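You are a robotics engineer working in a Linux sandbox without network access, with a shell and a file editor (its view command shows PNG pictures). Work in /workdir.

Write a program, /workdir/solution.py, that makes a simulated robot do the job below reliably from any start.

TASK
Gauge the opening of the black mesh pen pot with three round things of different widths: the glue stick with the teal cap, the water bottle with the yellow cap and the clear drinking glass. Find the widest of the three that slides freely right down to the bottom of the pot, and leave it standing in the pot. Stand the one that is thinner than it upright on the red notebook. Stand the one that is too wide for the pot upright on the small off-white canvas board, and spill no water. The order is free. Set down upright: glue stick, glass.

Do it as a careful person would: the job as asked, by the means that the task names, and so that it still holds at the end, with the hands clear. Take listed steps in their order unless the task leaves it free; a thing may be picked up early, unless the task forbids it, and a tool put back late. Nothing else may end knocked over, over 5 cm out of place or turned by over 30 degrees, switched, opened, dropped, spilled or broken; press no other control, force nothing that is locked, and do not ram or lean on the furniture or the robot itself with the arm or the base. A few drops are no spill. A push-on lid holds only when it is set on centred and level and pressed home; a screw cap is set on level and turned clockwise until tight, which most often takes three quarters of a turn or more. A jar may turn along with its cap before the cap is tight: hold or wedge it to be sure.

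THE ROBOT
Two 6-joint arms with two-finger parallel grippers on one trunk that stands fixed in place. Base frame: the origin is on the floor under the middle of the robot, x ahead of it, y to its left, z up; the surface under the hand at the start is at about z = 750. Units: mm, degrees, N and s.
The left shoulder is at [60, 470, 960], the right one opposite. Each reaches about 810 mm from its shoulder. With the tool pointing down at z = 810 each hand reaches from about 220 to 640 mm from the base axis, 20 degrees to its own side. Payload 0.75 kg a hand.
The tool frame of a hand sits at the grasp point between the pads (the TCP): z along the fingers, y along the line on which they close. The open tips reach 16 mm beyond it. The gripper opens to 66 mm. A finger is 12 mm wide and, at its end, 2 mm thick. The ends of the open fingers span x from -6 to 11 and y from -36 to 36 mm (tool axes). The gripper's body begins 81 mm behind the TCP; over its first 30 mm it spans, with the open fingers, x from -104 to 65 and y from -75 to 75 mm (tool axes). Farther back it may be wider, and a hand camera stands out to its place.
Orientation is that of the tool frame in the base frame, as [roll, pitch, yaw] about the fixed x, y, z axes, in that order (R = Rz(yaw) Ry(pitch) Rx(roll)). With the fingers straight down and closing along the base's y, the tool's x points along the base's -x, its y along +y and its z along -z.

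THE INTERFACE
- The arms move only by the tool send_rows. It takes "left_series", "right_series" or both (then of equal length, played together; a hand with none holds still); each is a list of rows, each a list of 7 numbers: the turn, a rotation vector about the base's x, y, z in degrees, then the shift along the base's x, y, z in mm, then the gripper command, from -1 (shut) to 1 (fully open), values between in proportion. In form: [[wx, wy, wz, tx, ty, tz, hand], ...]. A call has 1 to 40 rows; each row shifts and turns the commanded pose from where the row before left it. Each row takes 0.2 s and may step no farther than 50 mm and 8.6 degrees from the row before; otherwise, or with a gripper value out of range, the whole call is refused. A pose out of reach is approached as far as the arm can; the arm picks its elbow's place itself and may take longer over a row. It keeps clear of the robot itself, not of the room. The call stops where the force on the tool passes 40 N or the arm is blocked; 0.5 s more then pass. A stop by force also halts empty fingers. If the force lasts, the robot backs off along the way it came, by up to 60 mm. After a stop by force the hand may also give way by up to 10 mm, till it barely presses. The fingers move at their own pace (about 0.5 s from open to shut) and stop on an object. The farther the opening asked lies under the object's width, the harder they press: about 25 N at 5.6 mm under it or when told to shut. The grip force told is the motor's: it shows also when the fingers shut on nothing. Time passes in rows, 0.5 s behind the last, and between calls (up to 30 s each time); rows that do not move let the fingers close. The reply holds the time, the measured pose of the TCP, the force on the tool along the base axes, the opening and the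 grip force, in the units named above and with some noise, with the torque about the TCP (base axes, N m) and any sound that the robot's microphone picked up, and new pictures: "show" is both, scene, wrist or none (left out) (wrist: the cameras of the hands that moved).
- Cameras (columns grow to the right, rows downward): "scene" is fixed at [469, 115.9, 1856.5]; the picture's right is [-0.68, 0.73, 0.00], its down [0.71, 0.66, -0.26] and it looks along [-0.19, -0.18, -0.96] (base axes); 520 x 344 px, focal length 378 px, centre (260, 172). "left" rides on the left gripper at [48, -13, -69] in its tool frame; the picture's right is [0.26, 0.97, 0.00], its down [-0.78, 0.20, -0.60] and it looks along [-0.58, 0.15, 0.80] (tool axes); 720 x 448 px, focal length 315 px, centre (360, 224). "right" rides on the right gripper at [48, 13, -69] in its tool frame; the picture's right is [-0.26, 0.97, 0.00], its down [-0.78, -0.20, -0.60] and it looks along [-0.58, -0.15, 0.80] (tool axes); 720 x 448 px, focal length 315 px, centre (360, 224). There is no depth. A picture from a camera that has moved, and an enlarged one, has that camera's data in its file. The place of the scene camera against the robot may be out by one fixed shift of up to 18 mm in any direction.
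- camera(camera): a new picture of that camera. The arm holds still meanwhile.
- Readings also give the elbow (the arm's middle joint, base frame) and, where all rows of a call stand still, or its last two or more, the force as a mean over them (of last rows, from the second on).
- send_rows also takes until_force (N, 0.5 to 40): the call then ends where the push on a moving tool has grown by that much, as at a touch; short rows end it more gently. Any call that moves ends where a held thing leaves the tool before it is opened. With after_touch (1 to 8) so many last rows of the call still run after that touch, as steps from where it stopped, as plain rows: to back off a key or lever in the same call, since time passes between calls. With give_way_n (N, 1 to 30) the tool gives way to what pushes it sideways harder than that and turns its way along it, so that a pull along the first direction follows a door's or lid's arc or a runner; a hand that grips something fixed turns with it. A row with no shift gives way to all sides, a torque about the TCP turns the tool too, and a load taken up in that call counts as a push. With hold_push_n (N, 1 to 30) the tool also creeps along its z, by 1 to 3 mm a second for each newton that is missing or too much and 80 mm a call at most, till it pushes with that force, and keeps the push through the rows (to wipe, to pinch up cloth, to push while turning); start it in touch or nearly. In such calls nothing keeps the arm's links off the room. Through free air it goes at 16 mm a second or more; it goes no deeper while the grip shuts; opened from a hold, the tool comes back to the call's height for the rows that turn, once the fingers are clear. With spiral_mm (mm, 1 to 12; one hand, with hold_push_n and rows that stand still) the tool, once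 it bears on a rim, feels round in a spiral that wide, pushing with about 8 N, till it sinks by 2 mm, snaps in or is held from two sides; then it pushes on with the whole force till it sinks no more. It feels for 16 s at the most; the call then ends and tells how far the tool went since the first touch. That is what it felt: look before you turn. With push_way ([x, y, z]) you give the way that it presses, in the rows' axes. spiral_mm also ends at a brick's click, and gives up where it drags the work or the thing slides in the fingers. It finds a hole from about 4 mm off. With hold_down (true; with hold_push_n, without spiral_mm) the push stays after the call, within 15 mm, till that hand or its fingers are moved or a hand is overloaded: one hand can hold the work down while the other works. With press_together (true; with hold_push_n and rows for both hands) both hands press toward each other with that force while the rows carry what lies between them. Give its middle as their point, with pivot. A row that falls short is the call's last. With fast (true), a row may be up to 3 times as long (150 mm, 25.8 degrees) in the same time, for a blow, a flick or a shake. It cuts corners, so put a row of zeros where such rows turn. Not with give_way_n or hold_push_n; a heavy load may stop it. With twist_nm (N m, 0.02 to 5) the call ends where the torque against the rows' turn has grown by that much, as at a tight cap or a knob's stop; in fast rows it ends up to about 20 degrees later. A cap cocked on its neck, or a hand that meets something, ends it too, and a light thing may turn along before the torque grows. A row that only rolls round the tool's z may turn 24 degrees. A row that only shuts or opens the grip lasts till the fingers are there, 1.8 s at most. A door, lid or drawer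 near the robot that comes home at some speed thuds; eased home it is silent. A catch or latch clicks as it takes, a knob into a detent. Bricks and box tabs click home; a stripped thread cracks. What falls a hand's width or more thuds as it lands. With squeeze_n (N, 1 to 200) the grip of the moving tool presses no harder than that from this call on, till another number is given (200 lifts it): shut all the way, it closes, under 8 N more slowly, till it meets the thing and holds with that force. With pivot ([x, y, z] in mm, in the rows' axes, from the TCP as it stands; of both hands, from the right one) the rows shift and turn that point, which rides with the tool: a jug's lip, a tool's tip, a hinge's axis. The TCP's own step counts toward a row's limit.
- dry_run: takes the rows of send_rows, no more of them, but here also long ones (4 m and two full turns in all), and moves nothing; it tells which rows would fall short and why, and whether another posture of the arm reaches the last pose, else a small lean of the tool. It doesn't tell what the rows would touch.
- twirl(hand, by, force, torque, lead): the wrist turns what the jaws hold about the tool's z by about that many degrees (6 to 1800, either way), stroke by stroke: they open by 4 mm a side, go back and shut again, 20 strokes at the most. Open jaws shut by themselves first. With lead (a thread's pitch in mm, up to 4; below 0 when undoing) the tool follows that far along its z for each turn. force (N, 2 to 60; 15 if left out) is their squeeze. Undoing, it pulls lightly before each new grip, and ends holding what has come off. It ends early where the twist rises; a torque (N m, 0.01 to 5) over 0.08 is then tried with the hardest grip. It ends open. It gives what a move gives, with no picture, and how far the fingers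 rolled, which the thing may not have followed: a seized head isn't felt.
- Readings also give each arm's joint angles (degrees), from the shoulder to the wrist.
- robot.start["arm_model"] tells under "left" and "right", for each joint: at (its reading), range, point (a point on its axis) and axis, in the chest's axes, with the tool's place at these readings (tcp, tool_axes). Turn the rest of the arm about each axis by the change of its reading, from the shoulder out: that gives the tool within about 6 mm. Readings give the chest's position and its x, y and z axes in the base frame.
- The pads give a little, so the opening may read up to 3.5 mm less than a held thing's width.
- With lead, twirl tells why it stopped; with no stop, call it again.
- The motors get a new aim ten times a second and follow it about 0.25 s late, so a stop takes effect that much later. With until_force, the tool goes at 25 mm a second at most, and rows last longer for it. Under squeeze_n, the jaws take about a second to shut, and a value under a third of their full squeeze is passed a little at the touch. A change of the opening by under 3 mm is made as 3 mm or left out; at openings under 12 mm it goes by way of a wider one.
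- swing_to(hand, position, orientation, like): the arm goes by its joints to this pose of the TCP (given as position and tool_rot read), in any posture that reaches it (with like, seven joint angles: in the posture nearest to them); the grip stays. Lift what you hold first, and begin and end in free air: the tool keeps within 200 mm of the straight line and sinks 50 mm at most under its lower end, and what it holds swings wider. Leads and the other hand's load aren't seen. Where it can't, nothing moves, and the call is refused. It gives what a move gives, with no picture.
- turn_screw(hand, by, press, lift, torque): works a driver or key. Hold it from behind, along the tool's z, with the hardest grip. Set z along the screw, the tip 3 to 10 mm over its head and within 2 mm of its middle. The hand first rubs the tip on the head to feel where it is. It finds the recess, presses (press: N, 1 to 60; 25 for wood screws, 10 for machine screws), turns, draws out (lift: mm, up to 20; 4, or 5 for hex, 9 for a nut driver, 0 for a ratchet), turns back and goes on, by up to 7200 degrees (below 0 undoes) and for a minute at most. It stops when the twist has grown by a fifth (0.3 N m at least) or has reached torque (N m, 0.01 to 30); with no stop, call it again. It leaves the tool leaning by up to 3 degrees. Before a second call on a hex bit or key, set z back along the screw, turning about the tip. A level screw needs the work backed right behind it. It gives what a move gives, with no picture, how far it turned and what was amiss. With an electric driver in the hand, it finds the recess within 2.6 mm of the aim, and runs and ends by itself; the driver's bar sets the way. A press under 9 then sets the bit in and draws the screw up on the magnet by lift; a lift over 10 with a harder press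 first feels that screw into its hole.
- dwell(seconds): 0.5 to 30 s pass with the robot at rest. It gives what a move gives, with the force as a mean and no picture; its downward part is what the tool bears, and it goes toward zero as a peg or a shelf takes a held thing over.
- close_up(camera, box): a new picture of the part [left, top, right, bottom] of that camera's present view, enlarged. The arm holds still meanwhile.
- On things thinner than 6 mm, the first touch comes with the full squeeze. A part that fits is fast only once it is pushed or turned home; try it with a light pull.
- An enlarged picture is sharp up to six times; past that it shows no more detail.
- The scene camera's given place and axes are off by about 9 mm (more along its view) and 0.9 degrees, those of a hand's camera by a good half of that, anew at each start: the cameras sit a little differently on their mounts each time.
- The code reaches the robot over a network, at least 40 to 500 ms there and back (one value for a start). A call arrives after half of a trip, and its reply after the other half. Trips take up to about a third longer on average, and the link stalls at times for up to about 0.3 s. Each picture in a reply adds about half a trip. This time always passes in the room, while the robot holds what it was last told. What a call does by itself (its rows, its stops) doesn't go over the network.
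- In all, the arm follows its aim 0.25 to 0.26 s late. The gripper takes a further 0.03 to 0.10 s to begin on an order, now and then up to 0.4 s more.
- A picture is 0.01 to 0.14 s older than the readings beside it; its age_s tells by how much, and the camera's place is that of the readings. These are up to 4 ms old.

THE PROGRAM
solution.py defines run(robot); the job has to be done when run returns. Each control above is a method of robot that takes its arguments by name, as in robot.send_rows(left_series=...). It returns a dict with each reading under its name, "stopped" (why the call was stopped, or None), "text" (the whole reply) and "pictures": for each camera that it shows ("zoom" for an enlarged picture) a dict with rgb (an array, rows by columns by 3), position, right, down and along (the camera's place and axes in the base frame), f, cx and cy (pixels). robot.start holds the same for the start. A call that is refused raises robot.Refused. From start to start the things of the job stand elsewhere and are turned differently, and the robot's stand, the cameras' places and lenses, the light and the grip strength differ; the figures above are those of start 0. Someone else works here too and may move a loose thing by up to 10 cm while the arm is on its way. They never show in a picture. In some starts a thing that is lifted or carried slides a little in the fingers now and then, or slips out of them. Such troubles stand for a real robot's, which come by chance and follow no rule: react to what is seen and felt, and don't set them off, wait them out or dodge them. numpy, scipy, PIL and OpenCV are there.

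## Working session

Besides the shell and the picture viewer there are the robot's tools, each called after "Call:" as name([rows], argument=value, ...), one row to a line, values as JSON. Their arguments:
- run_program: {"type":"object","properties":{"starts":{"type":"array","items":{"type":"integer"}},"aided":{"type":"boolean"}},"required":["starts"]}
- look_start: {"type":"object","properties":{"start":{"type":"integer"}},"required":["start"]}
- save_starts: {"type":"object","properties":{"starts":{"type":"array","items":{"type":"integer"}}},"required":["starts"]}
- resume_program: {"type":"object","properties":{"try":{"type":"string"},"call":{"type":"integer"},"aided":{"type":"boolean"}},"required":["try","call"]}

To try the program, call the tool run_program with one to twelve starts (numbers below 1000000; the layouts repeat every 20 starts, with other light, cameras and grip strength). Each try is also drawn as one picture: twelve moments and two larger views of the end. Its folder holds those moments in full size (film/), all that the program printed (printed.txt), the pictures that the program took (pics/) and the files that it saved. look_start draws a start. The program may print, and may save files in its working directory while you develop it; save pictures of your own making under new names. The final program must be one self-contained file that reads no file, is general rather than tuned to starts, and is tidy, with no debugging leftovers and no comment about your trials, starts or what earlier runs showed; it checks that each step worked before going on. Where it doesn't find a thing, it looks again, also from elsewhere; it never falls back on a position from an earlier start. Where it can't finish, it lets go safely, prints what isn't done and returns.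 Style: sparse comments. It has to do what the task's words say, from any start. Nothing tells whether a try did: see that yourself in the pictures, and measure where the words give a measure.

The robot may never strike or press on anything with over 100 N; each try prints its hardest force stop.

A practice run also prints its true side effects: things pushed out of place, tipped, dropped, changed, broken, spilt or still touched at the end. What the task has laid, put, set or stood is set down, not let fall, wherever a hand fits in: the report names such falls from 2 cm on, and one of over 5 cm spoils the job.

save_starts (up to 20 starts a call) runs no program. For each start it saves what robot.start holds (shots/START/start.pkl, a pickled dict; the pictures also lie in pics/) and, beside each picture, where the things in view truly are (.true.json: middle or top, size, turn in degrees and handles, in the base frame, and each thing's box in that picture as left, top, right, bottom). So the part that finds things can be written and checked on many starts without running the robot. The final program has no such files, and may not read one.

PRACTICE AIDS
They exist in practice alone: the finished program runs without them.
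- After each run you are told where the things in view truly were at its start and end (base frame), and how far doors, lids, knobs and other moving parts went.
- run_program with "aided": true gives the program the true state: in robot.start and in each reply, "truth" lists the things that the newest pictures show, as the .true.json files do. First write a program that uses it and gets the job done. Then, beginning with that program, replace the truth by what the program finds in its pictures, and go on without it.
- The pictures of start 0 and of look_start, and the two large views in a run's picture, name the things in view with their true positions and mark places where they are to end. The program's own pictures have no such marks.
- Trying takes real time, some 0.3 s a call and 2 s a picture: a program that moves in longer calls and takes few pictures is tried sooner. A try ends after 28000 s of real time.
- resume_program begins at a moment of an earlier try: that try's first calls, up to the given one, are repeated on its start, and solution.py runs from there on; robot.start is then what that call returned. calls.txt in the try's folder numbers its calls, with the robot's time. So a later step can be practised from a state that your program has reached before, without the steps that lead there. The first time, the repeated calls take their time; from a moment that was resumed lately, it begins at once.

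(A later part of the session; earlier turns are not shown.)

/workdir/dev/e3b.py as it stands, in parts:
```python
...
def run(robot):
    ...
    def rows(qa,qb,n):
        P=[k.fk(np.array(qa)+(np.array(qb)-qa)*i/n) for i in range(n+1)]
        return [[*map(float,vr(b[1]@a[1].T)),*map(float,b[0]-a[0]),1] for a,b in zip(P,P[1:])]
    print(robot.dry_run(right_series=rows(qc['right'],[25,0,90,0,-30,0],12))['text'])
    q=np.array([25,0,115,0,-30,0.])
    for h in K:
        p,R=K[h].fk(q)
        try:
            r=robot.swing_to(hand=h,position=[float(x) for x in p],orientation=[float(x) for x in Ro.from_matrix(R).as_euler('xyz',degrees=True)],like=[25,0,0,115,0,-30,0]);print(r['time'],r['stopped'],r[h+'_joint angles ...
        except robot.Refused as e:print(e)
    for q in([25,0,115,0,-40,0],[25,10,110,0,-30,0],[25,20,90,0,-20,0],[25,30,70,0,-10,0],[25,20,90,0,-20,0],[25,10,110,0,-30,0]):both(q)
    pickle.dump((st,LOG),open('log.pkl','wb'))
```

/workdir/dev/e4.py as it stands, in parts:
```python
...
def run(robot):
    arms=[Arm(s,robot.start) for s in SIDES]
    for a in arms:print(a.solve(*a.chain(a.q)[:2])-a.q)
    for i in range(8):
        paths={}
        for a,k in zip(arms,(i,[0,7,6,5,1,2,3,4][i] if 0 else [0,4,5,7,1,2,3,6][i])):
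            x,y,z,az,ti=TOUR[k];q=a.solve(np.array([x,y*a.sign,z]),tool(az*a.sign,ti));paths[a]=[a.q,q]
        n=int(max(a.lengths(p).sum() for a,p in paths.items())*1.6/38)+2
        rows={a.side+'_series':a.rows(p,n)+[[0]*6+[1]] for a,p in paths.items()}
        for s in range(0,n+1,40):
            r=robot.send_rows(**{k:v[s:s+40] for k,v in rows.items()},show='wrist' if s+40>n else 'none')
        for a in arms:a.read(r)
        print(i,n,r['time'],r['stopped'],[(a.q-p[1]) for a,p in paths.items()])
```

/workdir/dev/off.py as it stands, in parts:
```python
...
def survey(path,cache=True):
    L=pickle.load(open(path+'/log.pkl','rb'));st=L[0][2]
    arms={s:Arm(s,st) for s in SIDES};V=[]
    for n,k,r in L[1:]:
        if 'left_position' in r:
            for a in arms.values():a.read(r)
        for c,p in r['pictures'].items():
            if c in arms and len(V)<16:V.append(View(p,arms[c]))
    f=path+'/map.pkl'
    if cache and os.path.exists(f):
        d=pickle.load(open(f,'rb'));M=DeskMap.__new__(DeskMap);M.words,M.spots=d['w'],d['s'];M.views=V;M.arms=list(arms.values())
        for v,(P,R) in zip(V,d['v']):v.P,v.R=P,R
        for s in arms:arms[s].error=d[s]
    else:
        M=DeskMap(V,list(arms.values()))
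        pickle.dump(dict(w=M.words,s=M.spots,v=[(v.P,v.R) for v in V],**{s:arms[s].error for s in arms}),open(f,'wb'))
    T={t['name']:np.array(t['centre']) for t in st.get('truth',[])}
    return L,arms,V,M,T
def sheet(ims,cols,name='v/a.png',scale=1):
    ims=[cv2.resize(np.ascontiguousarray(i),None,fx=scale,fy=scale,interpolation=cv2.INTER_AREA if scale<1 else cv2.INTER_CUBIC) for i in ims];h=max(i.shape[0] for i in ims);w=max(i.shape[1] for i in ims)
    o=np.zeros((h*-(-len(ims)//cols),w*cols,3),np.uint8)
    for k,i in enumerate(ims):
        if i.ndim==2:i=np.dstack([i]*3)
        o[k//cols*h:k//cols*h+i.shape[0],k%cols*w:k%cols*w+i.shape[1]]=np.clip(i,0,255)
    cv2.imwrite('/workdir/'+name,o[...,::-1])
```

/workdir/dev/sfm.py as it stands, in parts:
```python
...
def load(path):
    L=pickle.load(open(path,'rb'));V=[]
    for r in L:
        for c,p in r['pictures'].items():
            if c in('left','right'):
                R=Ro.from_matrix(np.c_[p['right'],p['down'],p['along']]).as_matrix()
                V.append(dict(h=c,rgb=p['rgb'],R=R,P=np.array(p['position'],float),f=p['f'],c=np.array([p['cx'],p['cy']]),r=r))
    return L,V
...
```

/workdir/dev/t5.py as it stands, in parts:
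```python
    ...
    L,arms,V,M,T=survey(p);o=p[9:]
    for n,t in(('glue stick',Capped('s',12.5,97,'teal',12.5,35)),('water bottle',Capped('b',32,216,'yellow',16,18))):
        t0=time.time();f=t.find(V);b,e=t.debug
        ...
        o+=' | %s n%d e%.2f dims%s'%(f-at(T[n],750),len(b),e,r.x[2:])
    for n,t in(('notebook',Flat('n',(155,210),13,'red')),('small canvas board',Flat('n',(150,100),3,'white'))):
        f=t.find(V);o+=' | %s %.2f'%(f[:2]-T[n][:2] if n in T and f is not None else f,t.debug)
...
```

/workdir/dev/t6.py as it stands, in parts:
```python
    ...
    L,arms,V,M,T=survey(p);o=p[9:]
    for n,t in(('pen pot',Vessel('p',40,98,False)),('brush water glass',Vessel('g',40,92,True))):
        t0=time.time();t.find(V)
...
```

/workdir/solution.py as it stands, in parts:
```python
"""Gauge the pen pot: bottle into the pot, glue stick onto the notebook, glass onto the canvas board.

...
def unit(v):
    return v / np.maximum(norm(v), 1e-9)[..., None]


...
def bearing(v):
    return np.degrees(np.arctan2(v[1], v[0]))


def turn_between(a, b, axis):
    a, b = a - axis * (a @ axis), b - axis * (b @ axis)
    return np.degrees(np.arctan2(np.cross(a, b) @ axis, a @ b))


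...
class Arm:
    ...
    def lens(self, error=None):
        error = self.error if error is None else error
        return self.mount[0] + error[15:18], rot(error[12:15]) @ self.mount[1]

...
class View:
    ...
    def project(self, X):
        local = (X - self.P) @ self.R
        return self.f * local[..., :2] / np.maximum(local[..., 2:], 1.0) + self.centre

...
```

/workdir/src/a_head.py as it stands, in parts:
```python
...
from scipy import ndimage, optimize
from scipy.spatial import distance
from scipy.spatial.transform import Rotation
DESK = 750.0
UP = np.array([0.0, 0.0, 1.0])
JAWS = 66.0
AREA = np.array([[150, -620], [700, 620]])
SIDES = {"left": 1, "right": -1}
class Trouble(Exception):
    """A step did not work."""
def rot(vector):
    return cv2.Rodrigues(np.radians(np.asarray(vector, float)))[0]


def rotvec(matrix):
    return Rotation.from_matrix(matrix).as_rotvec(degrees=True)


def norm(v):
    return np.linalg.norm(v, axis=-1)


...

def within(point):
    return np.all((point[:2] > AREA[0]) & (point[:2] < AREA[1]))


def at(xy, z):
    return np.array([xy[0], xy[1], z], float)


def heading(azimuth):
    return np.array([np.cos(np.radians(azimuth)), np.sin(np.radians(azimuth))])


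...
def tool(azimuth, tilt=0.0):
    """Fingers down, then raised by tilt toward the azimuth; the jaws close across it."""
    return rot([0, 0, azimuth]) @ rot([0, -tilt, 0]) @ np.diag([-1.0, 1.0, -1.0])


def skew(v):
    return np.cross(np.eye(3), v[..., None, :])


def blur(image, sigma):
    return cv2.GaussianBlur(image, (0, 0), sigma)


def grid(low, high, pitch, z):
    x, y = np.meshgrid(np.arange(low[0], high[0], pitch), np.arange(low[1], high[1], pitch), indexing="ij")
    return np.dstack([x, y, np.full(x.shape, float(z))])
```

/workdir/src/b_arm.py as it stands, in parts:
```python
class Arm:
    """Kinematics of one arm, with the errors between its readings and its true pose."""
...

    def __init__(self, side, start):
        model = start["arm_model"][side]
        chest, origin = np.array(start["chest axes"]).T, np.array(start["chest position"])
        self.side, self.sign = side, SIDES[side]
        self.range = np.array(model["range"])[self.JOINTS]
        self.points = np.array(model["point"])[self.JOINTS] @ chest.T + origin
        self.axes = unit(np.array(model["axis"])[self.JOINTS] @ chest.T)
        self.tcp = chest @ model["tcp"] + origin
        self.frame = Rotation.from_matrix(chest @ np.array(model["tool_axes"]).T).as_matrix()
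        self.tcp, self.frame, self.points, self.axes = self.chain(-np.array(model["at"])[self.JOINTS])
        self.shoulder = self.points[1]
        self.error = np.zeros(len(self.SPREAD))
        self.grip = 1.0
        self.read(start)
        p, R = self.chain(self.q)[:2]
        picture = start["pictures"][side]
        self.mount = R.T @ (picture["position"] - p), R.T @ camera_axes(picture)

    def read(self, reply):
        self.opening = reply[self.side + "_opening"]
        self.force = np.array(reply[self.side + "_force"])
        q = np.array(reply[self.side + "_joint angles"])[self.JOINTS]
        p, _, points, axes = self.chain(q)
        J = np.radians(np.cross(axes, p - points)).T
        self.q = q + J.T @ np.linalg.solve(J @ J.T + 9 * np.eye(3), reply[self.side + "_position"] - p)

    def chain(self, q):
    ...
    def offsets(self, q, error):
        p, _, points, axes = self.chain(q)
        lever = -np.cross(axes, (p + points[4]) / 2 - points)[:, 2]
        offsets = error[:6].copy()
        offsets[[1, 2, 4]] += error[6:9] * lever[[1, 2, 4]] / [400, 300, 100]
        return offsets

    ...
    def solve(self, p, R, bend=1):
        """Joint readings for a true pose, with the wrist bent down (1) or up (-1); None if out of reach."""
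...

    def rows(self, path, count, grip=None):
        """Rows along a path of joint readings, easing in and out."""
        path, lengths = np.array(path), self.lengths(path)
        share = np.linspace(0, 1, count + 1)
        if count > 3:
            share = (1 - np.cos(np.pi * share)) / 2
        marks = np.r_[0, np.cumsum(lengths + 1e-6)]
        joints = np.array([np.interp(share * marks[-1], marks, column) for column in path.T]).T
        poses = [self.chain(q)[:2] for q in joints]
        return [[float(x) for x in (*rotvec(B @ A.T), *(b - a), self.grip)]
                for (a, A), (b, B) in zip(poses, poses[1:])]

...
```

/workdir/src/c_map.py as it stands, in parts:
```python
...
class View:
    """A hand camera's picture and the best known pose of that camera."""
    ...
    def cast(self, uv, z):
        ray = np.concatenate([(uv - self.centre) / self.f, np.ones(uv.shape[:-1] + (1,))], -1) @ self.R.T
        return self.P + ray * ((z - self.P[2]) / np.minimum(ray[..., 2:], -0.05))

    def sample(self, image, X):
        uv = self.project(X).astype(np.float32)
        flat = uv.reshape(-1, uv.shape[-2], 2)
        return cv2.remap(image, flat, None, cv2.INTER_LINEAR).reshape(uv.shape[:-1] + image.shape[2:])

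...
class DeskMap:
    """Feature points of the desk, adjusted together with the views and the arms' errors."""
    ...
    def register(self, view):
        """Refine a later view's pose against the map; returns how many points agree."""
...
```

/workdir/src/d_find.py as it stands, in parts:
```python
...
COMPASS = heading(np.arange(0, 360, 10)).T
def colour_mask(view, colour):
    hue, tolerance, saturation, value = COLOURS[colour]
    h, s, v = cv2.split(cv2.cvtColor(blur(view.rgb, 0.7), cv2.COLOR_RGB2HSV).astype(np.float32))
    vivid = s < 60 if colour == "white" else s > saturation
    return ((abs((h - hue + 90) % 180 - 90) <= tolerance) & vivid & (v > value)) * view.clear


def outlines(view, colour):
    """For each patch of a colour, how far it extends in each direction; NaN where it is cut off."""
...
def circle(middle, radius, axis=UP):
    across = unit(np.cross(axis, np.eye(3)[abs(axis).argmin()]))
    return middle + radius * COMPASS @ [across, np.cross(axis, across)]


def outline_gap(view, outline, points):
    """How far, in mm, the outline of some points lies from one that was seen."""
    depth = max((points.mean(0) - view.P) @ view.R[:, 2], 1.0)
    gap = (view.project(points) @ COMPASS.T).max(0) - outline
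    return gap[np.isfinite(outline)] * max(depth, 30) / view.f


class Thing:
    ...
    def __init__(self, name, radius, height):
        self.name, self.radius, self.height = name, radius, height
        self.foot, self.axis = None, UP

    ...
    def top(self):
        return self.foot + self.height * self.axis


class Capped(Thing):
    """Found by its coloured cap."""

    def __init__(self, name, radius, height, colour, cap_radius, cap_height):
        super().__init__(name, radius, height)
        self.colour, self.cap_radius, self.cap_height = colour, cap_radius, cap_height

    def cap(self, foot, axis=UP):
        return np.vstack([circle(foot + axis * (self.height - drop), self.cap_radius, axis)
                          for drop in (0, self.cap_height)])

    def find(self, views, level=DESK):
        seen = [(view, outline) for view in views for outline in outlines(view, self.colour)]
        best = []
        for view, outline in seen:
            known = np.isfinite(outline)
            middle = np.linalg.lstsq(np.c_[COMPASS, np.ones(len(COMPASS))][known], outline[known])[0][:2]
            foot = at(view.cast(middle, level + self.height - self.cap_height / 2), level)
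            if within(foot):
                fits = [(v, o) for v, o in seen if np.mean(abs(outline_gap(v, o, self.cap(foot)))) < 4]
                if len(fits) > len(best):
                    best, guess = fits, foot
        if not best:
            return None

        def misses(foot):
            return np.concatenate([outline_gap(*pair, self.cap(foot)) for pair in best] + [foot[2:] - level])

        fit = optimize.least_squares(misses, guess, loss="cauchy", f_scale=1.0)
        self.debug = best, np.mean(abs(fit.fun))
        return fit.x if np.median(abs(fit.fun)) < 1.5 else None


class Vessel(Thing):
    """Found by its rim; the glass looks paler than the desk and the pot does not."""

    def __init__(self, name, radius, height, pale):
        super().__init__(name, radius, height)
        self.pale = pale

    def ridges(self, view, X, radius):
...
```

```bash
cd /workdir && python3 - <<'E'
p='/workdir/src/d_find.py';s=open(p).read()
a=s.index('class Capped')
s=s[:a]+'''class Capped(Thing):
    """Found by its coloured cap."""

    def __init__(self, name, radius, height, colour, cap_radius, cap_height):
        super().__init__(name, radius, height)
        self.colour, self.cap_radius, self.cap_height = colour, cap_radius, cap_height

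    def cap(self, foot, axis=UP):
        return np.vstack([circle(foot + axis * (self.height - drop), self.cap_radius, axis)
                          for drop in (0, self.cap_height)])

    def find(self, views, area):
        seen = [(view, outline) for view in views for outline in outlines(view, self.colour)]
        best = []
        for view, outline in seen:
            known = np.isfinite(outline)
            middle = np.linalg.lstsq(np.c_[COMPASS, np.ones(len(COMPASS))][known], outline[known])[0][:2]
            foot = at(view.cast(middle, self.level + self.height - self.cap_height / 2), self.level)
            if within(foot, area):
                fits = [(v, o) for v, o in seen if np.mean(abs(outline_gap(v, o, self.cap(foot)))) < 3]
                if len(fits) > len(best):
                    best, guess = fits, foot
        if not best:
            return None

        def misses(foot):
            return np.concatenate([outline_gap(*pair, self.cap(foot)) for pair in best] + [foot[2:] - self.level])

        fit = optimize.least_squares(misses, guess, loss="cauchy")
        return fit.x if np.median(abs(fit.fun)) < 1.2 else None


class Vessel(Thing):
    """Found by its rim; the glass looks paler than the desk and the pot does not."""

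    def __init__(self, name, radius, height, pale):
        super().__init__(name, radius, height)
        self.pale = pale

    def score(self, views, X, radius):
        """Evidence for a circular line round each point of a grid."""
        along = across = cover = 0
        for view in views:
            plan = blur(view.sample(view.shade, X), 1.3)
            shown = view.sample(view.clear, X) * (norm(X - view.P) < 2.2 * (view.P[2] - X[0, 0, 2]))
            xx, yy, xy = (cv2.Sobel(plan, cv2.CV_32F, *order) / 4 for order in ((0, 2), (2, 0), (1, 1)))
            gain = shown * np.tanh((xx + yy) / 0.005) / (np.hypot(xx - yy, 2 * xy) + 0.015)
            along, across, cover = along + (xx - yy) * gain, across + 2 * xy * gain, cover + shown
        spots = grid((-45, -45), (46, 46), 1, 0)
        ring, angle = np.exp(-(norm(spots) - radius) ** 2 / 1.3), 2 * np.arctan2(spots[..., 1], spots[..., 0])
        along, across, cover = (cv2.filter2D(image, -1, weight * ring / ring.sum(), borderType=0) for image, weight
                                in ((along, np.cos(angle)), (across, np.sin(angle)), (cover, 1)))
        return (along + across) / (cover + 0.5)

    def paleness(self, views, foot):
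        body = np.vstack([circle(foot + 35 * UP, r) for r in (8, 16, 24)])
        desk = np.vstack([circle(foot, r) for r in (50, 70, 90)])
        steps = []
        for view in views:
            shown = view.sample(view.clear, desk) > 0.5
            if view.sample(view.clear, body).min() > 0.5 and shown.mean() > 0.3:
                steps.append(np.median(view.sample(view.shade, body))
                             - np.percentile(view.sample(view.shade, desk)[shown], 35))
        return np.median(steps) if steps else np.nan

    def find(self, views, area):
        X = grid(area[0] - 48, area[1] + 48, 1, self.level + self.height - 1.5)
        score = self.score(views, X, self.radius - 1.5)
        peaks = np.argwhere((score == ndimage.maximum_filter(score, 61)) & (score > 0.2))
        for i, j in sorted(peaks, key=lambda peak: -score[tuple(peak)]):
            near = np.s_[max(i - 2, 0):i + 3, max(j - 2, 0):j + 3]
            weight = np.maximum(score[near] - 0.7 * score[i, j], 0)
            foot = at(np.tensordot(weight, X[near], 2) / weight.sum(), self.level)
            if within(foot, area) and (np.ptp(area, axis=0).max() < 60 or (self.paleness(views, foot) > 0.18) == self.pale):
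                return foot
        return None


class Flat(Thing):
    """A rectangle of one colour that lies on the desk."""

    def __init__(self, name, size, height, colour):
        super().__init__(name, min(size) / 2, height)
        self.size, self.colour = np.array(size), colour

    def find(self, views, area):
        X = grid(area[0] - 150, area[1] + 150, 4, self.level + self.height)
        votes = cover = 0
        for view in views:
            shown = view.sample(view.clear, X) * (norm(X - view.P) < 2.2 * (view.P[2] - self.level))
            votes, cover = votes + shown * (2 * view.sample(colour_mask(view, self.colour), X) - 1), cover + shown
        votes, spots, best = votes / np.maximum(cover, 1), grid((-160,) * 2, (161,) * 2, 4, 0), 0
        for turn in range(0, 180, 5):
            beyond = (abs(spots @ rot([0, 0, turn]))[..., :2] - self.size / 2).max(-1)
            face, margin = beyond < 0, (beyond > 0) & (beyond < 16)
            score = cv2.filter2D(votes, -1, (face / face.sum() - margin / margin.sum()) / 2, borderType=0)
            if score.max() > best:
                best, foot = score.max(), at(X[np.unravel_index(score.argmax(), score.shape)], self.level)
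        return foot if best > 0.55 and within(foot, area) else None
'''
s=s.replace('self.foot, self.axis = None, UP','self.foot, self.axis, self.level = None, UP, DESK')
open(p,'w').write(s)
p='/workdir/src/a_head.py';s=open(p).read()
s=s.replace('''def within(point):
    return np.all((point[:2] > AREA[0]) & (point[:2] < AREA[1]))''','''def within(point, area):
    return np.all((point[:2] > area[0]) & (point[:2] < area[1]))


def around(point, reach):
    return np.array([point[:2] - reach, point[:2] + reach])''')
s=s.replace('def skew(v):','''def between(a, b, share):
    return a[0] + share * (b[0] - a[0]), rot(share * rotvec(b[1] @ a[1].T)) @ a[1]


def span(a, b):
    """Distance between two poses, with a degree of turn counted as 5 mm."""
    return max(norm(a[0] - b[0]), 5 * norm(rotvec(a[1] @ b[1].T)))


def skew(v):''')
s=s.replace('from scipy.spatial import distance','from scipy.sparse import csgraph\nfrom scipy.spatial import distance')
open(p,'w').write(s)
p='/workdir/src/b_arm.py';s=open(p).read()
a=s.index('    def rows(self')
s=s[:a]+'''    def line(self, a, b):
        """Joint readings along the straight way between two poses; None if the arm cannot follow it."""
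        path = [self.solve(*between(a, b, share), self.bend) for share in np.linspace(0, 1, int(span(a, b) / 25) + 2)]
        if any(q is None for q in path) or abs(np.diff(path, axis=0)).max() > 25:
            return None
        return path

    def rows(self, path, step):
        """Rows along a path of joint readings, easing in and out."""
        poses = [self.chain(q)[:2] for q in path]
        marks = np.cumsum([0] + [span(a, b) + 1e-6 for a, b in zip(poses, poses[1:])])
        share = np.linspace(0, 1, int(1.6 * marks[-1] / step) + 2)
        joints = np.array([np.interp(marks[-1] * (1 - np.cos(np.pi * share)) / 2, marks, column)
                           for column in np.transpose(path)]).T
        poses = [self.chain(q)[:2] for q in joints]
        return [[float(x) for x in (*rotvec(B @ A.T), *(b - a), self.grip)]
                for (a, A), (b, B) in zip(poses, poses[1:])]

    def still(self, count):
        return [[0.0] * 6 + [float(self.grip)]] * count

    @property
    def bend(self):
        return 1 if self.q[4] > 0 else -1

    def balls(self, q):
        """Middles and radii of balls that cover the hand and the arm."""
        p, R, points, _ = self.chain(q + self.offsets(q, self.error))
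        fingers = [self.FINGER * [1, side, 1, 1] + [0, side * self.opening / 2, 0, 0] for side in (1, -1)]
        hand = np.vstack([*fingers, self.BODY, [48, -13 * self.sign, -72, 30]])
        links = [np.c_[np.linspace(points[i], points[j], 6), np.full(6, 50)] for i, j in ((1, 2), (2, 4))]
        return np.vstack([np.c_[hand[:, :3] @ R.T + p, hand[:, 3]], *links])


'''
s=s.replace('''
    def __init__(self, side, start):''','''    FINGER = np.array([[2, 2, 10, 6], [2, 4, -4, 10], [3, 8, -22, 15], [3, 14, -45, 21], [3, 17, -68, 26]])
    BODY = np.array([[x, y, -98, 20] for x in (-86, -53, -20, 14, 47) for y in (-57, -28, 0, 28, 57)]
                    + [[0, y, -135, 45] for y in (-30, 30)] + [[0, 0, -170, 45]])

    def __init__(self, side, start):''')
s=s.replace('self.grip = 1.0\n','self.grip, self.load = 1.0, None\n')
open(p,'w').write(s)
E
cat > src/e_cell.py <<'E'
class Cell:
    """The robot, what it knows of the desk, and its moves."""

    # Views of the left hand: TCP, azimuth and tilt. The right hand mirrors them in another order.
    TOUR = [(320, 400, 1100, 0, -5), (430, 400, 1080, -80, -15), (430, 260, 1080, -110, 10), (370, 210, 1090, -55, 0),
            (340, 60, 1090, -40, -10), (290, 130, 1090, -5, 5), (400, 150, 1070, 55, -15), (300, 300, 1070, -20, 20)]

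    def __init__(self, robot, things):
        self.robot, self.things, self.map = robot, things, None
        self.arms = [Arm(side, robot.start) for side in SIDES]
        self.random = np.random.default_rng(0)

    def call(self, control, **arguments):
        reply = getattr(self.robot, control)(**arguments)
        if "left_position" in reply:
            for arm in self.arms:
                arm.read(reply)
        return reply

    def play(self, rows, **options):
        """Send rows for one or both arms; returns why they were stopped, or None."""
        count = max(map(len, rows.values()))
        rows = {arm.side + "_series": series + arm.still(count - len(series)) for arm, series in rows.items()}
        for first in range(0, count, 40):
            part = {name: series[first:first + 40] for name, series in rows.items()}
            stopped = self.call("send_rows", **part, **options)["stopped"]
            if stopped:
                return stopped
        return None

    def other(self, arm):
        return self.arms[arm is self.arms[0]]

    def clearance(self, arm, q, ignore=()):
        """Least distance from the arm, and from what it holds, to anything else."""
        balls = arm.balls(q)
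        gaps = [balls[:, 2] - balls[:, 3] - DESK - 12,
                np.maximum(balls[:, 0] - 205, balls[:, 2] - 835) - balls[:, 3],
                np.maximum(550 - balls[:, 0], 1185 - balls[:, 2]) - balls[:, 3] + 999 * (abs(balls[:, 1]) > 220)]
        if arm.load:
            thing, foot, axis = arm.load
            p, R = arm.pose(q)
            ends = [p + R @ (foot + axis * s) for s in (thing.radius / 2, thing.height - thing.radius / 2)]
            balls, ignore = np.vstack([balls, np.c_[np.linspace(*ends, 7), np.full(7, thing.radius)]]), (*ignore, thing)
        for thing in self.things:
            if thing.foot is not None and thing not in ignore and not isinstance(thing, Flat):
                gaps.append(thing.distance(balls[:, :3]) - balls[:, 3])
        others = self.other(arm).balls(self.other(arm).q)
        gaps.append((distance.cdist(balls[:, :3], others[:, :3]) - others[:, 3]).min(1) - balls[:, 3] - 15)
        return min(gap.min() for gap in gaps)

    def route(self, arm, goal, level=False, margin=40):
        """Poses that lead to the goal clear of everything; level ones keep their height and tilt."""
        start, end = arm.pose(), arm.solve(*goal, arm.bend)
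        if end is None:
            raise Trouble("a pose is out of reach")
        ends = [(arm.chain(q)[0], self.clearance(arm, q) - 3) for q in (arm.q, end)]

        def free(path):
            return path is not None and all(self.clearance(arm, q) > min(
                margin, *(room + 0.25 * norm(arm.chain(q)[0] - p) for p, room in ends)) for q in path)

        nodes, checked = [start, goal], {}
        for count in (0, 60, 200, 500):
            for _ in range(count):
                p, R = between(start, goal, self.random.choice([0, 0.5, 1]))
                shift, turn = self.random.normal(0, 80, 3), self.random.normal(0, 14, 3)
                node = p + at(shift, 0 if level else abs(shift[2]) * 1.4), rot(turn * (UP if level else 1)) @ R
                q = arm.solve(*node, arm.bend)
                if q is not None and free([q]):
                    nodes.append(node)
            places = [np.r_[p, 80 * R.ravel()] for p, R in nodes]
            costs = distance.cdist(places, places) + 40
            for _ in range(250):
                for (i, j), good in checked.items():
                    costs[i, j] *= good
                    costs[j, i] *= good
                before, way = csgraph.dijkstra(costs, indices=1, return_predecessors=True)[1], [0]
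                while way[-1] > 1 or len(way) == 1:
                    way.append(before[way[-1]])
                if way[-1] < 0:
                    break
                for i, j in zip(way, way[1:]):
                    if (i, j) not in checked:
                        checked[i, j] = free(arm.line(nodes[i], nodes[j]))
                    if not checked[i, j]:
                        break
                else:
                    return [nodes[i] for i in way[1:]]
        raise Trouble("there is no free way")

    def glide(self, arm, goal, step=15, **options):
        path = arm.line(arm.pose(), goal)
        if path is None:
            raise Trouble("a pose is out of reach")
        return self.play({arm: arm.rows(path, step)}, **options)

    def settle(self, arm, goal, within=1.5):
        """Close the gap that sag and friction leave."""
        for _ in range(10):
            if span(arm.pose(), goal) < within:
                break
            if self.glide(arm, goal):
                raise Trouble("the arm is blocked")

    def travel(self, arm, goal, within=8):
        for pose in self.route(arm, goal):
            if self.glide(arm, pose, 35):
                raise Trouble("the arm is blocked")
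            self.settle(arm, pose, 15)
        self.settle(arm, goal, within)

    def flip(self, arm):
        """Bend the wrist the other way, high up at the arm's own side."""
        azimuth = -10 * arm.sign
        poses = {bend: (at(arm.shoulder[:2] + reach * heading(azimuth), 1080), tool(azimuth, tilt))
                 for bend, reach, tilt in ((1, 400, 20), (-1, 560, 95))}
        self.travel(arm, poses[arm.bend], 20)
        q = arm.solve(*poses[-arm.bend], -arm.bend)
        p, R = arm.chain(q)[:2]
        self.call("swing_to", hand=arm.side, position=p.tolist(), like=np.insert(q, 2, 0).tolist(),
                  orientation=Rotation.from_matrix(R).as_euler("xyz", degrees=True).tolist())
        if abs(arm.q - q).max() > 15:
            raise Trouble("the wrist did not turn over")

    def jaws(self, arm, opening, **options):
        arm.grip = 2 * opening / JAWS - 1
        self.play({arm: arm.still(3)}, **options)

    def look(self, arm):
        view = View(self.call("camera", camera=arm.side)["pictures"][arm.side], arm)
        if self.map:
            view.agree = self.map.register(view)
        return view

    def survey(self):
        views = []
        for stops in zip(range(8), (0, 4, 5, 7, 1, 2, 3, 6)):
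            rows = {}
            for arm, (x, y, z, azimuth, tilt) in zip(self.arms, np.take(self.TOUR, stops, 0)):
                q = arm.solve(at((x, y * arm.sign), z), tool(azimuth * arm.sign, tilt))
                rows[arm] = arm.rows(np.linspace(arm.q, q, 12), 38) + arm.still(2)
            if self.play(rows):
                raise Trouble("an arm is blocked")
            views += [self.look(arm) for arm in self.arms]
        self.map = self.map or DeskMap(views, self.arms)
        return views


E
python3 - <<'E'
p='/workdir/src/d_find.py';s=open(p).read()
s=s.replace('''        return self.foot + self.height * self.axis
''','''        return self.foot + self.height * self.axis

    def distance(self, points):
        along = (points - self.foot) @ self.axis
        beyond = np.c_[norm(points - self.foot - along[:, None] * self.axis) - self.radius,
                       abs(along - self.height / 2) - self.height / 2]
        return norm(np.maximum(beyond, 0)) + np.minimum(beyond.max(1), 0)
''')
s+='\n\n'
open(p,'w').write(s)
E
python3 - <<'E'
import pickle
L=pickle.load(open('/workdir/runs/008_start1/log.pkl','rb'));print(L[0][2]['truth'][0]);print(L[1][2].keys());print({k:v for k,v in L[1][2]['pictures']['left'].items() if k!='rgb'})
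E
```

```text
{'name': 'glue stick', 'centre': [402.0, 141.0, 798.0], 'size': [25.0, 24.0, 97.0], 'yaw': 16.0, 'tilt': 0, 'foot_top_z': [750.0, 847.0]}
dict_keys(['stopped', 'text', 'time', 'left_position', 'left_tool_rot', 'left_force', 'left_torque', 'left_opening', 'left_grip_force', 'left_joint angles', 'left_elbow', 'right_position', 'right_tool_rot', 'right_force', 'right_torque', 'right_opening', 'right_grip_force', 'right_joint angles', 'right_elbow', "left joints allow a turn about the tool's z of", "right joints allow a turn about the tool's z of", 'chest position', 'chest axes', 'truth', 'pictures'])
{'position': array([ 247.3,  386.6, 1165.2]), 'right': array([-0.2552,  0.9668, -0.0063]), 'down': array([0.779 , 0.2094, 0.5909]), 'along': array([ 0.5727,  0.146 , -0.8067]), 'f': 315.1, 'cx': 360.0, 'cy': 224.0, 'age_s': 0.035}
```

```bash
cd /workdir && python3 - <<'E'
p='/workdir/src/e_cell.py';s=open(p).read()
s=s.replace('''    def survey(self):''','''    def vantages(self, arm, target, elevations, reach, ignore=()):
        """Free poses from which the hand's camera has the target in view, by the azimuth of its gaze."""
        place, axes = arm.lens()
        ray, found = axes @ unit(np.array([0, -0.2, 1])), []
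        ahead = bearing(target - arm.shoulder)
        for turn in (0, 20, -20, 40, -40, 60, -60, 80, -80):
            for elevation in elevations:
                gaze = tool(ahead + turn, 90 - elevation)[:, 2]
                R = tool(ahead + turn, 90 - elevation - np.degrees(np.arctan2(-ray[0], ray[2])))
                R = rot(UP * turn_between(R @ ray, gaze, UP)) @ R
                pose = target - reach * R @ ray - R @ place, R
                q, sight = arm.solve(*pose), np.linspace(target, target - reach * R @ ray, 15)
                if q is not None and q[4] > 22 and self.clearance(arm, q) > 35 and all(
                        thing.distance(sight).min() > 20 for thing in self.solids() if thing not in ignore):
                    found.append((turn, pose))
                    break
        return found

    def solids(self):
        return [thing for thing in self.things if thing.foot is not None and not isinstance(thing, Flat)]

    def survey(self):''')
s=s.replace('''        for thing in self.things:
            if thing.foot is not None and thing not in ignore and not isinstance(thing, Flat):
                gaps.append(thing.distance(balls[:, :3]) - balls[:, 3])
''','''        gaps += [thing.distance(balls[:, :3]) - balls[:, 3] for thing in self.solids() if thing not in ignore]
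''')
open(p,'w').write(s)
E
cat > dev/e5.py <<'E'
def run(robot):
    stick=Capped('glue stick',12.5,95,'teal',12.3,34);bottle=Capped('water bottle',32,216,'yellow',16,19)
    pot=Vessel('pen pot',40,98,False);glass=Vessel('brush water glass',40,92,True)
    book=Flat('notebook',(155,210),13,'red');board=Flat('small canvas board',(150,100),3,'white')
    c=Cell(robot,[stick,bottle,pot,glass,book,board]);V=c.survey();L,R=c.arms
    for t in c.things:t.foot=t.find(V,AREA);print(t.name,t.foot)
    def tr(tag,arm,t):
        v=c.look(arm);T={x['name']:x for x in robot.log[-1][2]['truth']}
        x=T.get(t.name,{});print(tag,'t%.0f'%robot.log[-2][2].get('time',0),'agree',v.agree,arm.pose()[0],'o',arm.opening,'F',arm.force,'true',x.get('centre'),x.get('tilt'),x.get('foot_top_z'));return v
    def best(arm,t,dest,cands,bend=1):
        out=[]
        for k,(off,Rt,back,cost) in enumerate(cands):
            turn=rot(UP*(bearing(dest-arm.shoulder)-bearing(t.foot-arm.shoulder)))
            P=[(t.foot+off,Rt),(t.foot+off+back,Rt),(dest+turn@off,turn@Rt),(dest+turn@(off+back),turn@Rt)]
            Q=[arm.solve(*p,bend) for p in P]
            if any(q is None for q in Q):continue
            out.append((cost-min(40,*[c.clearance(arm,q,[t,pot] if t is bottle and i>1 else [t]) for i,q in enumerate(Q)]),k,P))
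        print('best',min(out)[:2],len(out));return min(out)[2]
    def move(arm,t,dest,cands,opening,lift):
        P=best(arm,t,dest,cands());c.jaws(arm,opening);c.travel(arm,P[1],3);v=tr('hover',arm,t)
        f=t.find([v],around(t.foot,20));print('refind',f);t.foot=t.foot if f is None else f
        P=best(arm,t,dest,cands());c.settle(arm,P[1]);c.glide(arm,P[0]);c.settle(arm,P[0]);tr('at',arm,t);print(P[0][0])
        c.jaws(arm,0);tr('shut',arm,t);p,Rt=arm.pose();arm.load=(t,Rt.T@(t.foot-p),Rt.T@UP)
        c.glide(arm,(p+lift*UP,Rt),8);tr('up',arm,t);c.settle(arm,(p+lift*UP,Rt),3);tr('up',arm,t)
        g=(at(P[2][0],p[2]+lift),P[2][1])
        for w in c.route(arm,g,True,20):
            c.glide(arm,w,12);tr('way',arm,t);c.settle(arm,w,3)
        c.settle(arm,g);tr('over',arm,t)
        for k in range(3):
            print(c.glide(arm,(P[2][0]-[0,0,2],P[2][1]),5));tr('down',arm,t)
        c.jaws(arm,opening);tr('open',arm,t);arm.load=None;t.foot=dest;c.glide(arm,P[3]);tr('back',arm,t)
    move(L,stick,book.top,lambda:[(78*UP,tool(bearing(stick.foot-L.shoulder)+a,ti),70*UP,abs(a)/20+ti/10) for a in range(-90,91,30) for ti in(0,20,40,55)],60,25)
    c.travel(L,(np.array([300,400,1080.]),tool(0,0)),20)
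    def gc():
        b=bearing(glass.foot-R.shoulder)
        return [(at(38*heading(b+a+s*90),80),tool(b+a,ti),60*UP,abs(a)/20+ti/3) for a in range(-90,91,15) for s in(1,-1) for ti in(0,15)]
    move(R,glass,board.top,gc,36,18)
    c.flip(R);arm=R;t=bottle
    b=bearing(t.foot-arm.shoulder);Rt=tool(b,97);p=t.foot+206*UP
    c.jaws(arm,66);c.travel(arm,(p-at(80*heading(b),0),Rt),3);v=tr('hover',arm,t);print('refind',t.find([v],around(t.foot,20)))
    vs=c.vantages(L,t.foot+100*UP,(35,45,55),280,[t]);print([x[0] for x in vs]);c.travel(L,vs[0][1],15);v=tr('obs',L,t);print('refind',t.find([v],around(t.foot,20)))
    c.glide(arm,(p,Rt));c.settle(arm,(p,Rt));tr('at',arm,t);print(p);c.jaws(arm,0);tr('shut',arm,t);tr('obs',L,t)
    p,Rt=arm.pose();arm.load=(t,Rt.T@(t.foot-p),Rt.T@UP)
    c.glide(arm,(p+20*UP,Rt),8);tr('up',arm,t);c.settle(arm,(p+20*UP,Rt),3);tr('up',arm,t);tr('obs',L,t)
    c.travel(L,(np.array([300,400,1080.]),tool(0,0)),20)
    c.glide(arm,(p+118*UP,Rt),12);c.settle(arm,(p+118*UP,Rt),3)
    b2=bearing(pot.foot-arm.shoulder);R2=rot(UP*(b2-b))@Rt;g=(pot.foot-R2@arm.load[1]+115*UP,R2)
    c.glide(arm,g,12);c.settle(arm,g);tr('over',arm,t);print(g[0],'pot true',[x['centre'] for x in robot.start['truth'] if x['name']=='pen pot'])
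    vs=c.vantages(L,pot.top+30*UP,(30,40,50),270,[t,pot]);vs.sort(key=lambda x:x[0]);print([x[0] for x in vs])
    for x in(vs[0],vs[-1],vs[len(vs)//2]):
        c.travel(L,x[1],15);v=tr('obs',L,t);u=v.project(pot.top+45*UP);print('pot',pot.find([v],around(pot.foot,20)))
        robot.close_up(camera='left',box=[float(u[0]-160),float(u[1]-100),float(u[0]+160),float(u[1]+100)])
    for h in(100,88,70,40,10,2,0):
        print(c.glide(arm,(g[0]+(h-115)*UP,R2),8));print(arm.pose()[0]-g[0],arm.force);tr('in',L,t)
    c.jaws(arm,66);tr('open',L,t);arm.load=None;c.glide(arm,(arm.pose()[0]-at(80*heading(b2),0),R2));tr('end',L,t)
E
cat > dev/log.py <<'E'



import pickle as _pickle, time as _time, builtins as _b, traceback as _tb
_out=open('out.txt','w')
def print(*a,**k):_b.print(*a,file=_out,flush=True)
class _Spy:
    def __init__(s,r):s.r=r;s.start=r.start;s.Refused=r.Refused;s.log=[('start',{},r.start)]
    def __getattr__(s,n):
        f=getattr(s.r,n)
        def g(**k):
            r=f(**k);s.log.append((n,k,r));return r
        return g
_run=run
def run(robot):
    np.set_printoptions(precision=1,suppress=True,linewidth=170)
    s=_Spy(robot)
    try:_run(s)
    except Exception:print(_tb.format_exc())
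    finally:_pickle.dump(s.log,open('log.pkl','wb'))
E
cat src/*.py dev/e5.py dev/log.py > solution.py; python3 -c "import solution"; rm -f out.txt; df -h /workdir | tail -1
```

```text
/dev/vda        252G  1.9G   80G   3% /
```

Call:
run_program(starts=[1], aided=true)

```text
start 1: the program ran to its end; ended at 4 s after 3 calls; force stops 0; side effects: none; picture: runs/009_start1/film.png
truly, at the start (base frame, mm): glue stick middle [402.0, 141.0, 798.0], turned 16.0 degrees; notebook middle [462.0, 358.0, 756.0], turned -114.0 degrees; water bottle middle [388.0, -14.0, 856.0], turned -161.0 degrees; pen pot middle [512.0, 24.0, 799.0], turned -110.0 degrees; brush water glass middle [511.0, -241.0, 796.0], turned -130.0 degrees; small canvas board middle [463.0, -389.0, 751.0], turned -100.0 degrees; lid middle [388.0, -14.0, 960.0], turned -161.0 degrees; white eraser middle [630.0, -305.0, 756.0], turned -65.0 degrees; clear ruler middle [665.0, -71.0, 764.0], turned 92.0 degrees; short yellow pencil middle [676.0, -51.0, 768.0], turned 71.0 degrees; green soft lead pencil middle [595.0, -450.0, 754.0], turned 86.0 degrees
truly, at the end (base frame, mm): glue stick middle [402.0, 141.0, 798.0], turned 16.0 degrees; notebook middle [462.0, 358.0, 756.0], turned -114.0 degrees; water bottle middle [388.0, -14.0, 856.0], turned -161.0 degrees; pen pot middle [512.0, 24.0, 799.0], turned -110.0 degrees; brush water glass middle [511.0, -241.0, 796.0], turned -130.0 degrees; small canvas board middle [463.0, -389.0, 751.0], turned -100.0 degrees; lid middle [388.0, -14.0, 960.0], turned -161.0 degrees; green soft lead pencil middle [595.0, -450.0, 754.0], turned 86.0 degrees
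```

```bash
cd /workdir && cat runs/009_start1/out.txt; python3 - <<'E'
exec(open('/workdir/dev/off.py').read())
L=pickle.load(open('runs/009_start1/log.pkl','rb'))
for s in SIDES:
    a=Arm(s,L[0][2]);print([a.solve(at((x,y*a.sign),z),tool(az*a.sign,ti)) for x,y,z,az,ti in Cell.TOUR])
E
```

```text
Traceback (most recent call last):
  File "solution.py", line 826, in run
    try:_run(s)
        ~~~~^^^
  File "solution.py", line 758, in run
    c=Cell(robot,[stick,bottle,pot,glass,book,board]);V=c.survey();L,R=c.arms
                                                        ~~~~~~~~^^
  File "solution.py", line 746, in survey
    rows[arm] = arm.rows(np.linspace(arm.q, q, 12), 38) + arm.still(2)
                         ~~~~~~~~~~~^^^^^^^^^^^^^^
TypeError: unsupported operand type(s) for -: 'NoneType' and 'float'

[array([ 14.2, -13.5,  97.1,   1.3, 101.3,  14.3]), array([ 17.7,   7.6,  77.9, -13.5, 101.3, -64.2]), array([ 24.9,  12.5,  70.4,  10. ,  96.1, -84. ]), array([ 40. ,   9.4,  72.2,  -0. ,  98.4, -15. ]), None, array([57.9,  8.4, 73.8, -4. , 94.8, 52.4]), array([36.9, 21.6, 59.6, 15.2, 98. , 94.1]), array([ 39.8, -24.6, 114.6,  -7. ,  71.3,  20.9])]
[array([ 14.1, -13.5,  97.1,   1.3, 101.3,  14.3]), array([ 17.7,   7.6,  77.9, -13.6, 101.3, -64.2]), array([ 24.9,  12.6,  70.4,  10. ,  96.1, -84. ]), array([ 40. ,   9.4,  72.2,  -0. ,  98.4, -15.1]), None, array([57.8,  8.4, 73.8, -4. , 94.8, 52.4]), array([36.9, 21.6, 59.6, 15.2, 98. , 94.1]), array([ 39.8, -24.7, 114.6,  -7. ,  71.3,  20.9])]
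```

```bash
cd /workdir && sed -i 's/(340, 60, 1090, -40, -10)/(320, 80, 1080, -40, -3)/' src/e_cell.py && python3 - <<'E'
exec(open('/workdir/dev/off.py').read())
L=pickle.load(open('runs/009_start1/log.pkl','rb'))
a=Arm('left',L[0][2]);print([a.solve(at((x,y*a.sign),z),tool(az*a.sign,ti)) for x,y,z,az,ti in Cell.TOUR][4])
E
cat src/*.py dev/e5.py dev/log.py > solution.py
```

```text
[ 56.   27.1  47.6   0.9 108.3  16.2]
```

Call:
run_program(starts=[1], aided=true)

```text
start 1: the program ran to its end; ended at 251 s after 161 calls; force stops 0; side effects: water bottle/cap is still touched; picture: runs/010_start1/film.png
truly, at the start (base frame, mm): glue stick middle [402.0, 141.0, 798.0], turned 16.0 degrees; notebook middle [462.0, 358.0, 756.0], turned -114.0 degrees; water bottle middle [388.0, -14.0, 856.0], turned -161.0 degrees; pen pot middle [512.0, 24.0, 799.0], turned -110.0 degrees; brush water glass middle [511.0, -241.0, 796.0], turned -130.0 degrees; small canvas board middle [463.0, -389.0, 751.0], turned -100.0 degrees; lid middle [388.0, -14.0, 960.0], turned -161.0 degrees; white eraser middle [630.0, -305.0, 756.0], turned -65.0 degrees; clear ruler middle [665.0, -71.0, 764.0], turned 92.0 degrees; short yellow pencil middle [676.0, -51.0, 768.0], turned 71.0 degrees; green soft lead pencil middle [595.0, -450.0, 754.0], turned 86.0 degrees
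truly, at the end (base frame, mm): glue stick middle [460.0, 351.0, 811.0], turned 43.0 degrees; notebook middle [462.0, 358.0, 756.0], turned -114.0 degrees; water bottle middle [510.0, 25.0, 971.0], turned -169.0 degrees; pen pot middle [512.0, 24.0, 799.0], turned -110.0 degrees; brush water glass middle [459.0, -383.0, 799.0], turned -147.0 degrees; small canvas board middle [463.0, -389.0, 751.0], turned -100.0 degrees; lid middle [509.0, 26.0, 1074.0], turned -169.0 degrees; art brush middle [615.0, 350.0, 755.0], turned -91.0 degrees; art brush middle [655.0, 350.0, 755.0], turned -88.0 degrees; lamp shade middle [734.0, -8.0, 1272.0], turned to -0.0 degrees (shut -50.0, open 50.0); short yellow pencil middle [676.0, -51.0, 768.0], turned 71.0 degrees; watercolour box middle [755.0, 335.0, 757.0], turned -90.0 degrees; clear ruler middle [665.0, -71.0, 764.0], turned 92.0 degrees; drawing of the hut middle [705.0, -50.0, 763.0], its own corners [[810.0, -198.0, 763.0], [810.0, 99.0, 763.0], [600.0, 98.0, 763.0], [600.0, -199.0, 763.0]], 100% lying open; green writing pad middle [710.0, -52.0, 761.0], turned 93.0 degrees; blue lap board middle [718.0, -51.0, 755.0], turned 91.0 degrees
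truly, parts that move: lamp shade turns from -50 (shut) to 50 (open) degrees: -0 at the start, -0 to -0 on the way, -0 at the end; watercolour box lid turns from 0 (shut) to 115 (open) degrees: 115 at the start, 115 to 115 on the way, 115 at the end
```

```bash
cd /workdir && cat runs/010_start1/out.txt
```

```text
glue stick [398.2 138.2 749.7]
water bottle [383.4 -15.7 749. ]
pen pot [506.7  21.9 750. ]
brush water glass [ 505.  -242.1  750. ]
notebook [456. 350. 750.]
small canvas board [ 456. -390.  750.]
best (-38.5, 16) 26
hover t59 agree 126 [398.3 137.9 897.4] o 60.1 F [-11.8  12.8  -1.9] true [402.0, 141.0, 798.0] 0 [750.0, 847.0]
refind [398.6 138.9 748.7]
best (-38.5, 16) 26
at t70 agree 54 [398.8 139.3 826.1] o 60.1 F [-10.8  10.8   0. ] true [402.0, 141.0, 798.0] 0 [750.0, 847.0]
[398.6 138.9 826.7]
shut t73 agree 35 [399.1 138.9 826.3] o 23.3 F [-5.3  7.5  1.6] true [402.0, 141.0, 799.0] 0 [750.0, 847.0]
up t76 agree 29 [395.7 141.5 833.7] o 23.3 F [ -1.    1.1 -10.1] true [398.0, 144.0, 806.0] 2 [757.0, 855.0]
up t78 agree 46 [399. 138. 852.] o 23.3 F [ 2.6 -3.5 -7.5] true [402.0, 140.0, 824.0] 0 [776.0, 873.0]
way t86 agree 53 [457.5 344.9 859.4] o 23.5 F [15.6 -5.7 -4.1] true [461.0, 347.0, 831.0] 1 [782.0, 880.0]
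over t99 agree 45 [455.9 350.9 849.9] o 23.5 F [ 2.   0.  -4.3] true [459.0, 353.0, 821.0] 0 [773.0, 870.0]
None
down t101 agree 47 [460.5 347.5 849.4] o 23.5 F [ 5.9 -0.7  3.4] true [464.0, 350.0, 821.0] 2 [772.0, 870.0]
None
down t104 agree 45 [457.3 348.4 841.8] o 23.5 F [ 2.1 -1.   5.6] true [461.0, 351.0, 813.0] 1 [765.0, 862.0]
None
down t106 agree 44 [456.  349.1 840.1] o 23.5 F [-6.8  2.3  4.8] true [459.0, 351.0, 812.0] 0 [763.0, 860.0]
open t108 agree 72 [455.5 350.2 837.8] o 60.5 F [-1.3 -0.7  2.6] true [460.0, 351.0, 811.0] 0 [763.0, 860.0]
back t112 agree 123 [452.  351.4 893.6] o 60.5 F [ 0.2  0.1 -9.1] true [460.0, 351.0, 811.0] 0 [763.0, 860.0]
best (-40.0, 24) 52
hover t127 agree 34 [ 489.5 -206.8  888.6] o 35.9 F [-1.5 -0.2  1. ] true [511.0, -241.0, 796.0] 0 [750.0, 842.0]
refind [ 504.5 -242.1  750. ]
best (-40.0, 24) 52
at t139 agree 0 [ 488.  -208.4  829.6] o 35.9 F [-18.5 -11.8   0.6] true [511.0, -241.0, 796.0] 0 [750.0, 842.0]
[ 487.2 -208.3  830. ]
shut t141 agree 0 [ 489.1 -208.   830.1] o 4.2 F [-7.8 -5.9  3.3] true [508.0, -238.0, 796.0] 0 [750.0, 842.0]
up t144 agree 0 [ 485.3 -210.2  832.4] o 4.0 F [-2.7 -2.3 -9.4] true [504.0, -240.0, 797.0] 2 [750.0, 845.0]
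up t147 agree 0 [ 488.5 -207.1  846.4] o 3.8 F [ -0.7  -0.4 -13. ] true [507.0, -236.0, 810.0] 4 [760.0, 859.0]
way t153 agree 0 [ 452.2 -347.3  862.3] o 3.8 F [19.6  7.7 -7.7] true [464.0, -380.0, 826.0] 4 [776.0, 876.0]
over t163 agree 0 [ 448.7 -352.9  847.1] o 3.8 F [ 7.2  2.7 -1.7] true [459.0, -385.0, 811.0] 4 [761.0, 860.0]
None
down t166 agree 0 [ 448.9 -353.7  836.9] o 3.8 F [5.  1.  4.5] true [459.0, -386.0, 801.0] 4 [751.0, 850.0]
None
down t168 agree 0 [ 448.1 -351.4  834.5] o 4.0 F [-6.2 -0.3  8.7] true [459.0, -384.0, 800.0] 2 [752.0, 847.0]
None
down t170 agree 0 [ 447.7 -349.9  832.4] o 4.2 F [-12.8  -0.2   9.9] true [459.0, -383.0, 799.0] 0 [753.0, 845.0]
open t174 agree 17 [ 447.8 -349.7  832.6] o 36.1 F [3.8 0.8 1.2] true [459.0, -383.0, 799.0] 0 [753.0, 845.0]
back t176 agree 50 [ 444.3 -357.6  871.2] o 36.1 F [-1.8 -1.3 -9.9] true [459.0, -383.0, 799.0] 0 [753.0, 845.0]
hover t192 agree 0 [335.9 -79.6 955.3] o 65.9 F [-6.7 -9.3  8.3] true [388.0, -14.0, 856.0] 0 [750.0, 963.0]
refind None
[0, 20, -20, 40, -40, -60]
obs t197 agree 89 [296.4 118.3 967.7] o 60.5 F [-6.8 10.4 -1. ] true [388.0, -14.0, 856.0] 0 [750.0, 963.0]
refind [382.2 -13.4 749.4]
at t210 agree 0 [382.4 -16.  953.7] o 65.9 F [ 2.4  3.8 -6.5] true [388.0, -14.0, 856.0] 0 [750.0, 963.0]
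[383.4 -15.7 955. ]
shut t213 agree 0 [382.4 -16.1 954.2] o 28.6 F [ 3.9  5.9 -5.5] true [386.0, -13.0, 857.0] 1 [750.0, 964.0]
obs t0 agree 83 [297.1 116.1 968.6] o 60.5 F [-2.2  4.3  0.5] true [386.0, -13.0, 857.0] 1 [750.0, 964.0]
up t216 agree 0 [382.8 -15.2 963.7] o 28.6 F [  6.6  11.  -17.2] true [386.0, -14.0, 866.0] 1 [759.0, 974.0]
up t218 agree 0 [382.4 -15.6 974.7] o 28.6 F [  8.4  10.4 -16.7] true [387.0, -13.0, 878.0] 1 [770.0, 985.0]
obs t0 agree 77 [297.1 116.1 968.6] o 60.5 F [-1.7  2.4  1.6] true [386.0, -13.0, 878.0] 1 [770.0, 985.0]
over t239 agree 0 [ 506.4   22.2 1070.6] o 28.3 F [-0.6 -0.4 -3.3] true [511.0, 25.0, 972.0] 1 [865.0, 1080.0]
[ 505.7   21.7 1070.2] pot true [[512.0, 24.0, 799.0]]
[-60, -40, -20, 0]
obs t249 agree 39 [549.9 170.2 978.7] o 60.5 F [-27.8  11.1  -5.6] true [510.0, 25.0, 971.0] 1 [864.0, 1078.0]
pot [505.8  20.8 750. ]
Traceback (most recent call last):
  File "solution.py", line 826, in run
    try:_run(s)
        ~~~~^^^
  File "solution.py", line 804, in run
    c.travel(L,x[1],15);v=tr('obs',L,t);u=v.project(pot.top+45*UP);print('pot',pot.find([v],around(pot.foot,20)))
    ~~~~~~~~^^^^^^^^^^^
  File "solution.py", line 690, in travel
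    for pose in self.route(arm, goal):
                ~~~~~~~~~~^^^^^^^^^^^
  File "solution.py", line 673, in route
    raise Trouble("there is no free way")
<run_path>.Trouble: there is no free way
```

View /workdir/runs/010_start1/film.png

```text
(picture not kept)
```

```bash
cd /workdir && cat > dev/v3.py <<'E'
exec(open('/workdir/dev/off.py').read())
L=pickle.load(open(sys.argv[1]+'/log.pkl','rb'))
P=[p['rgb'] for n,k,r in L[1:] for p in r['pictures'].values()]
print(len(P));sheet([P[int(i)] for i in sys.argv[3:]],3,scale=float(sys.argv[2]))
E
python3 dev/v3.py runs/010_start1 .8 16 17 28 30 -11 -10 -9 -6 -5 -4 -2 -1
```

```text
51
```

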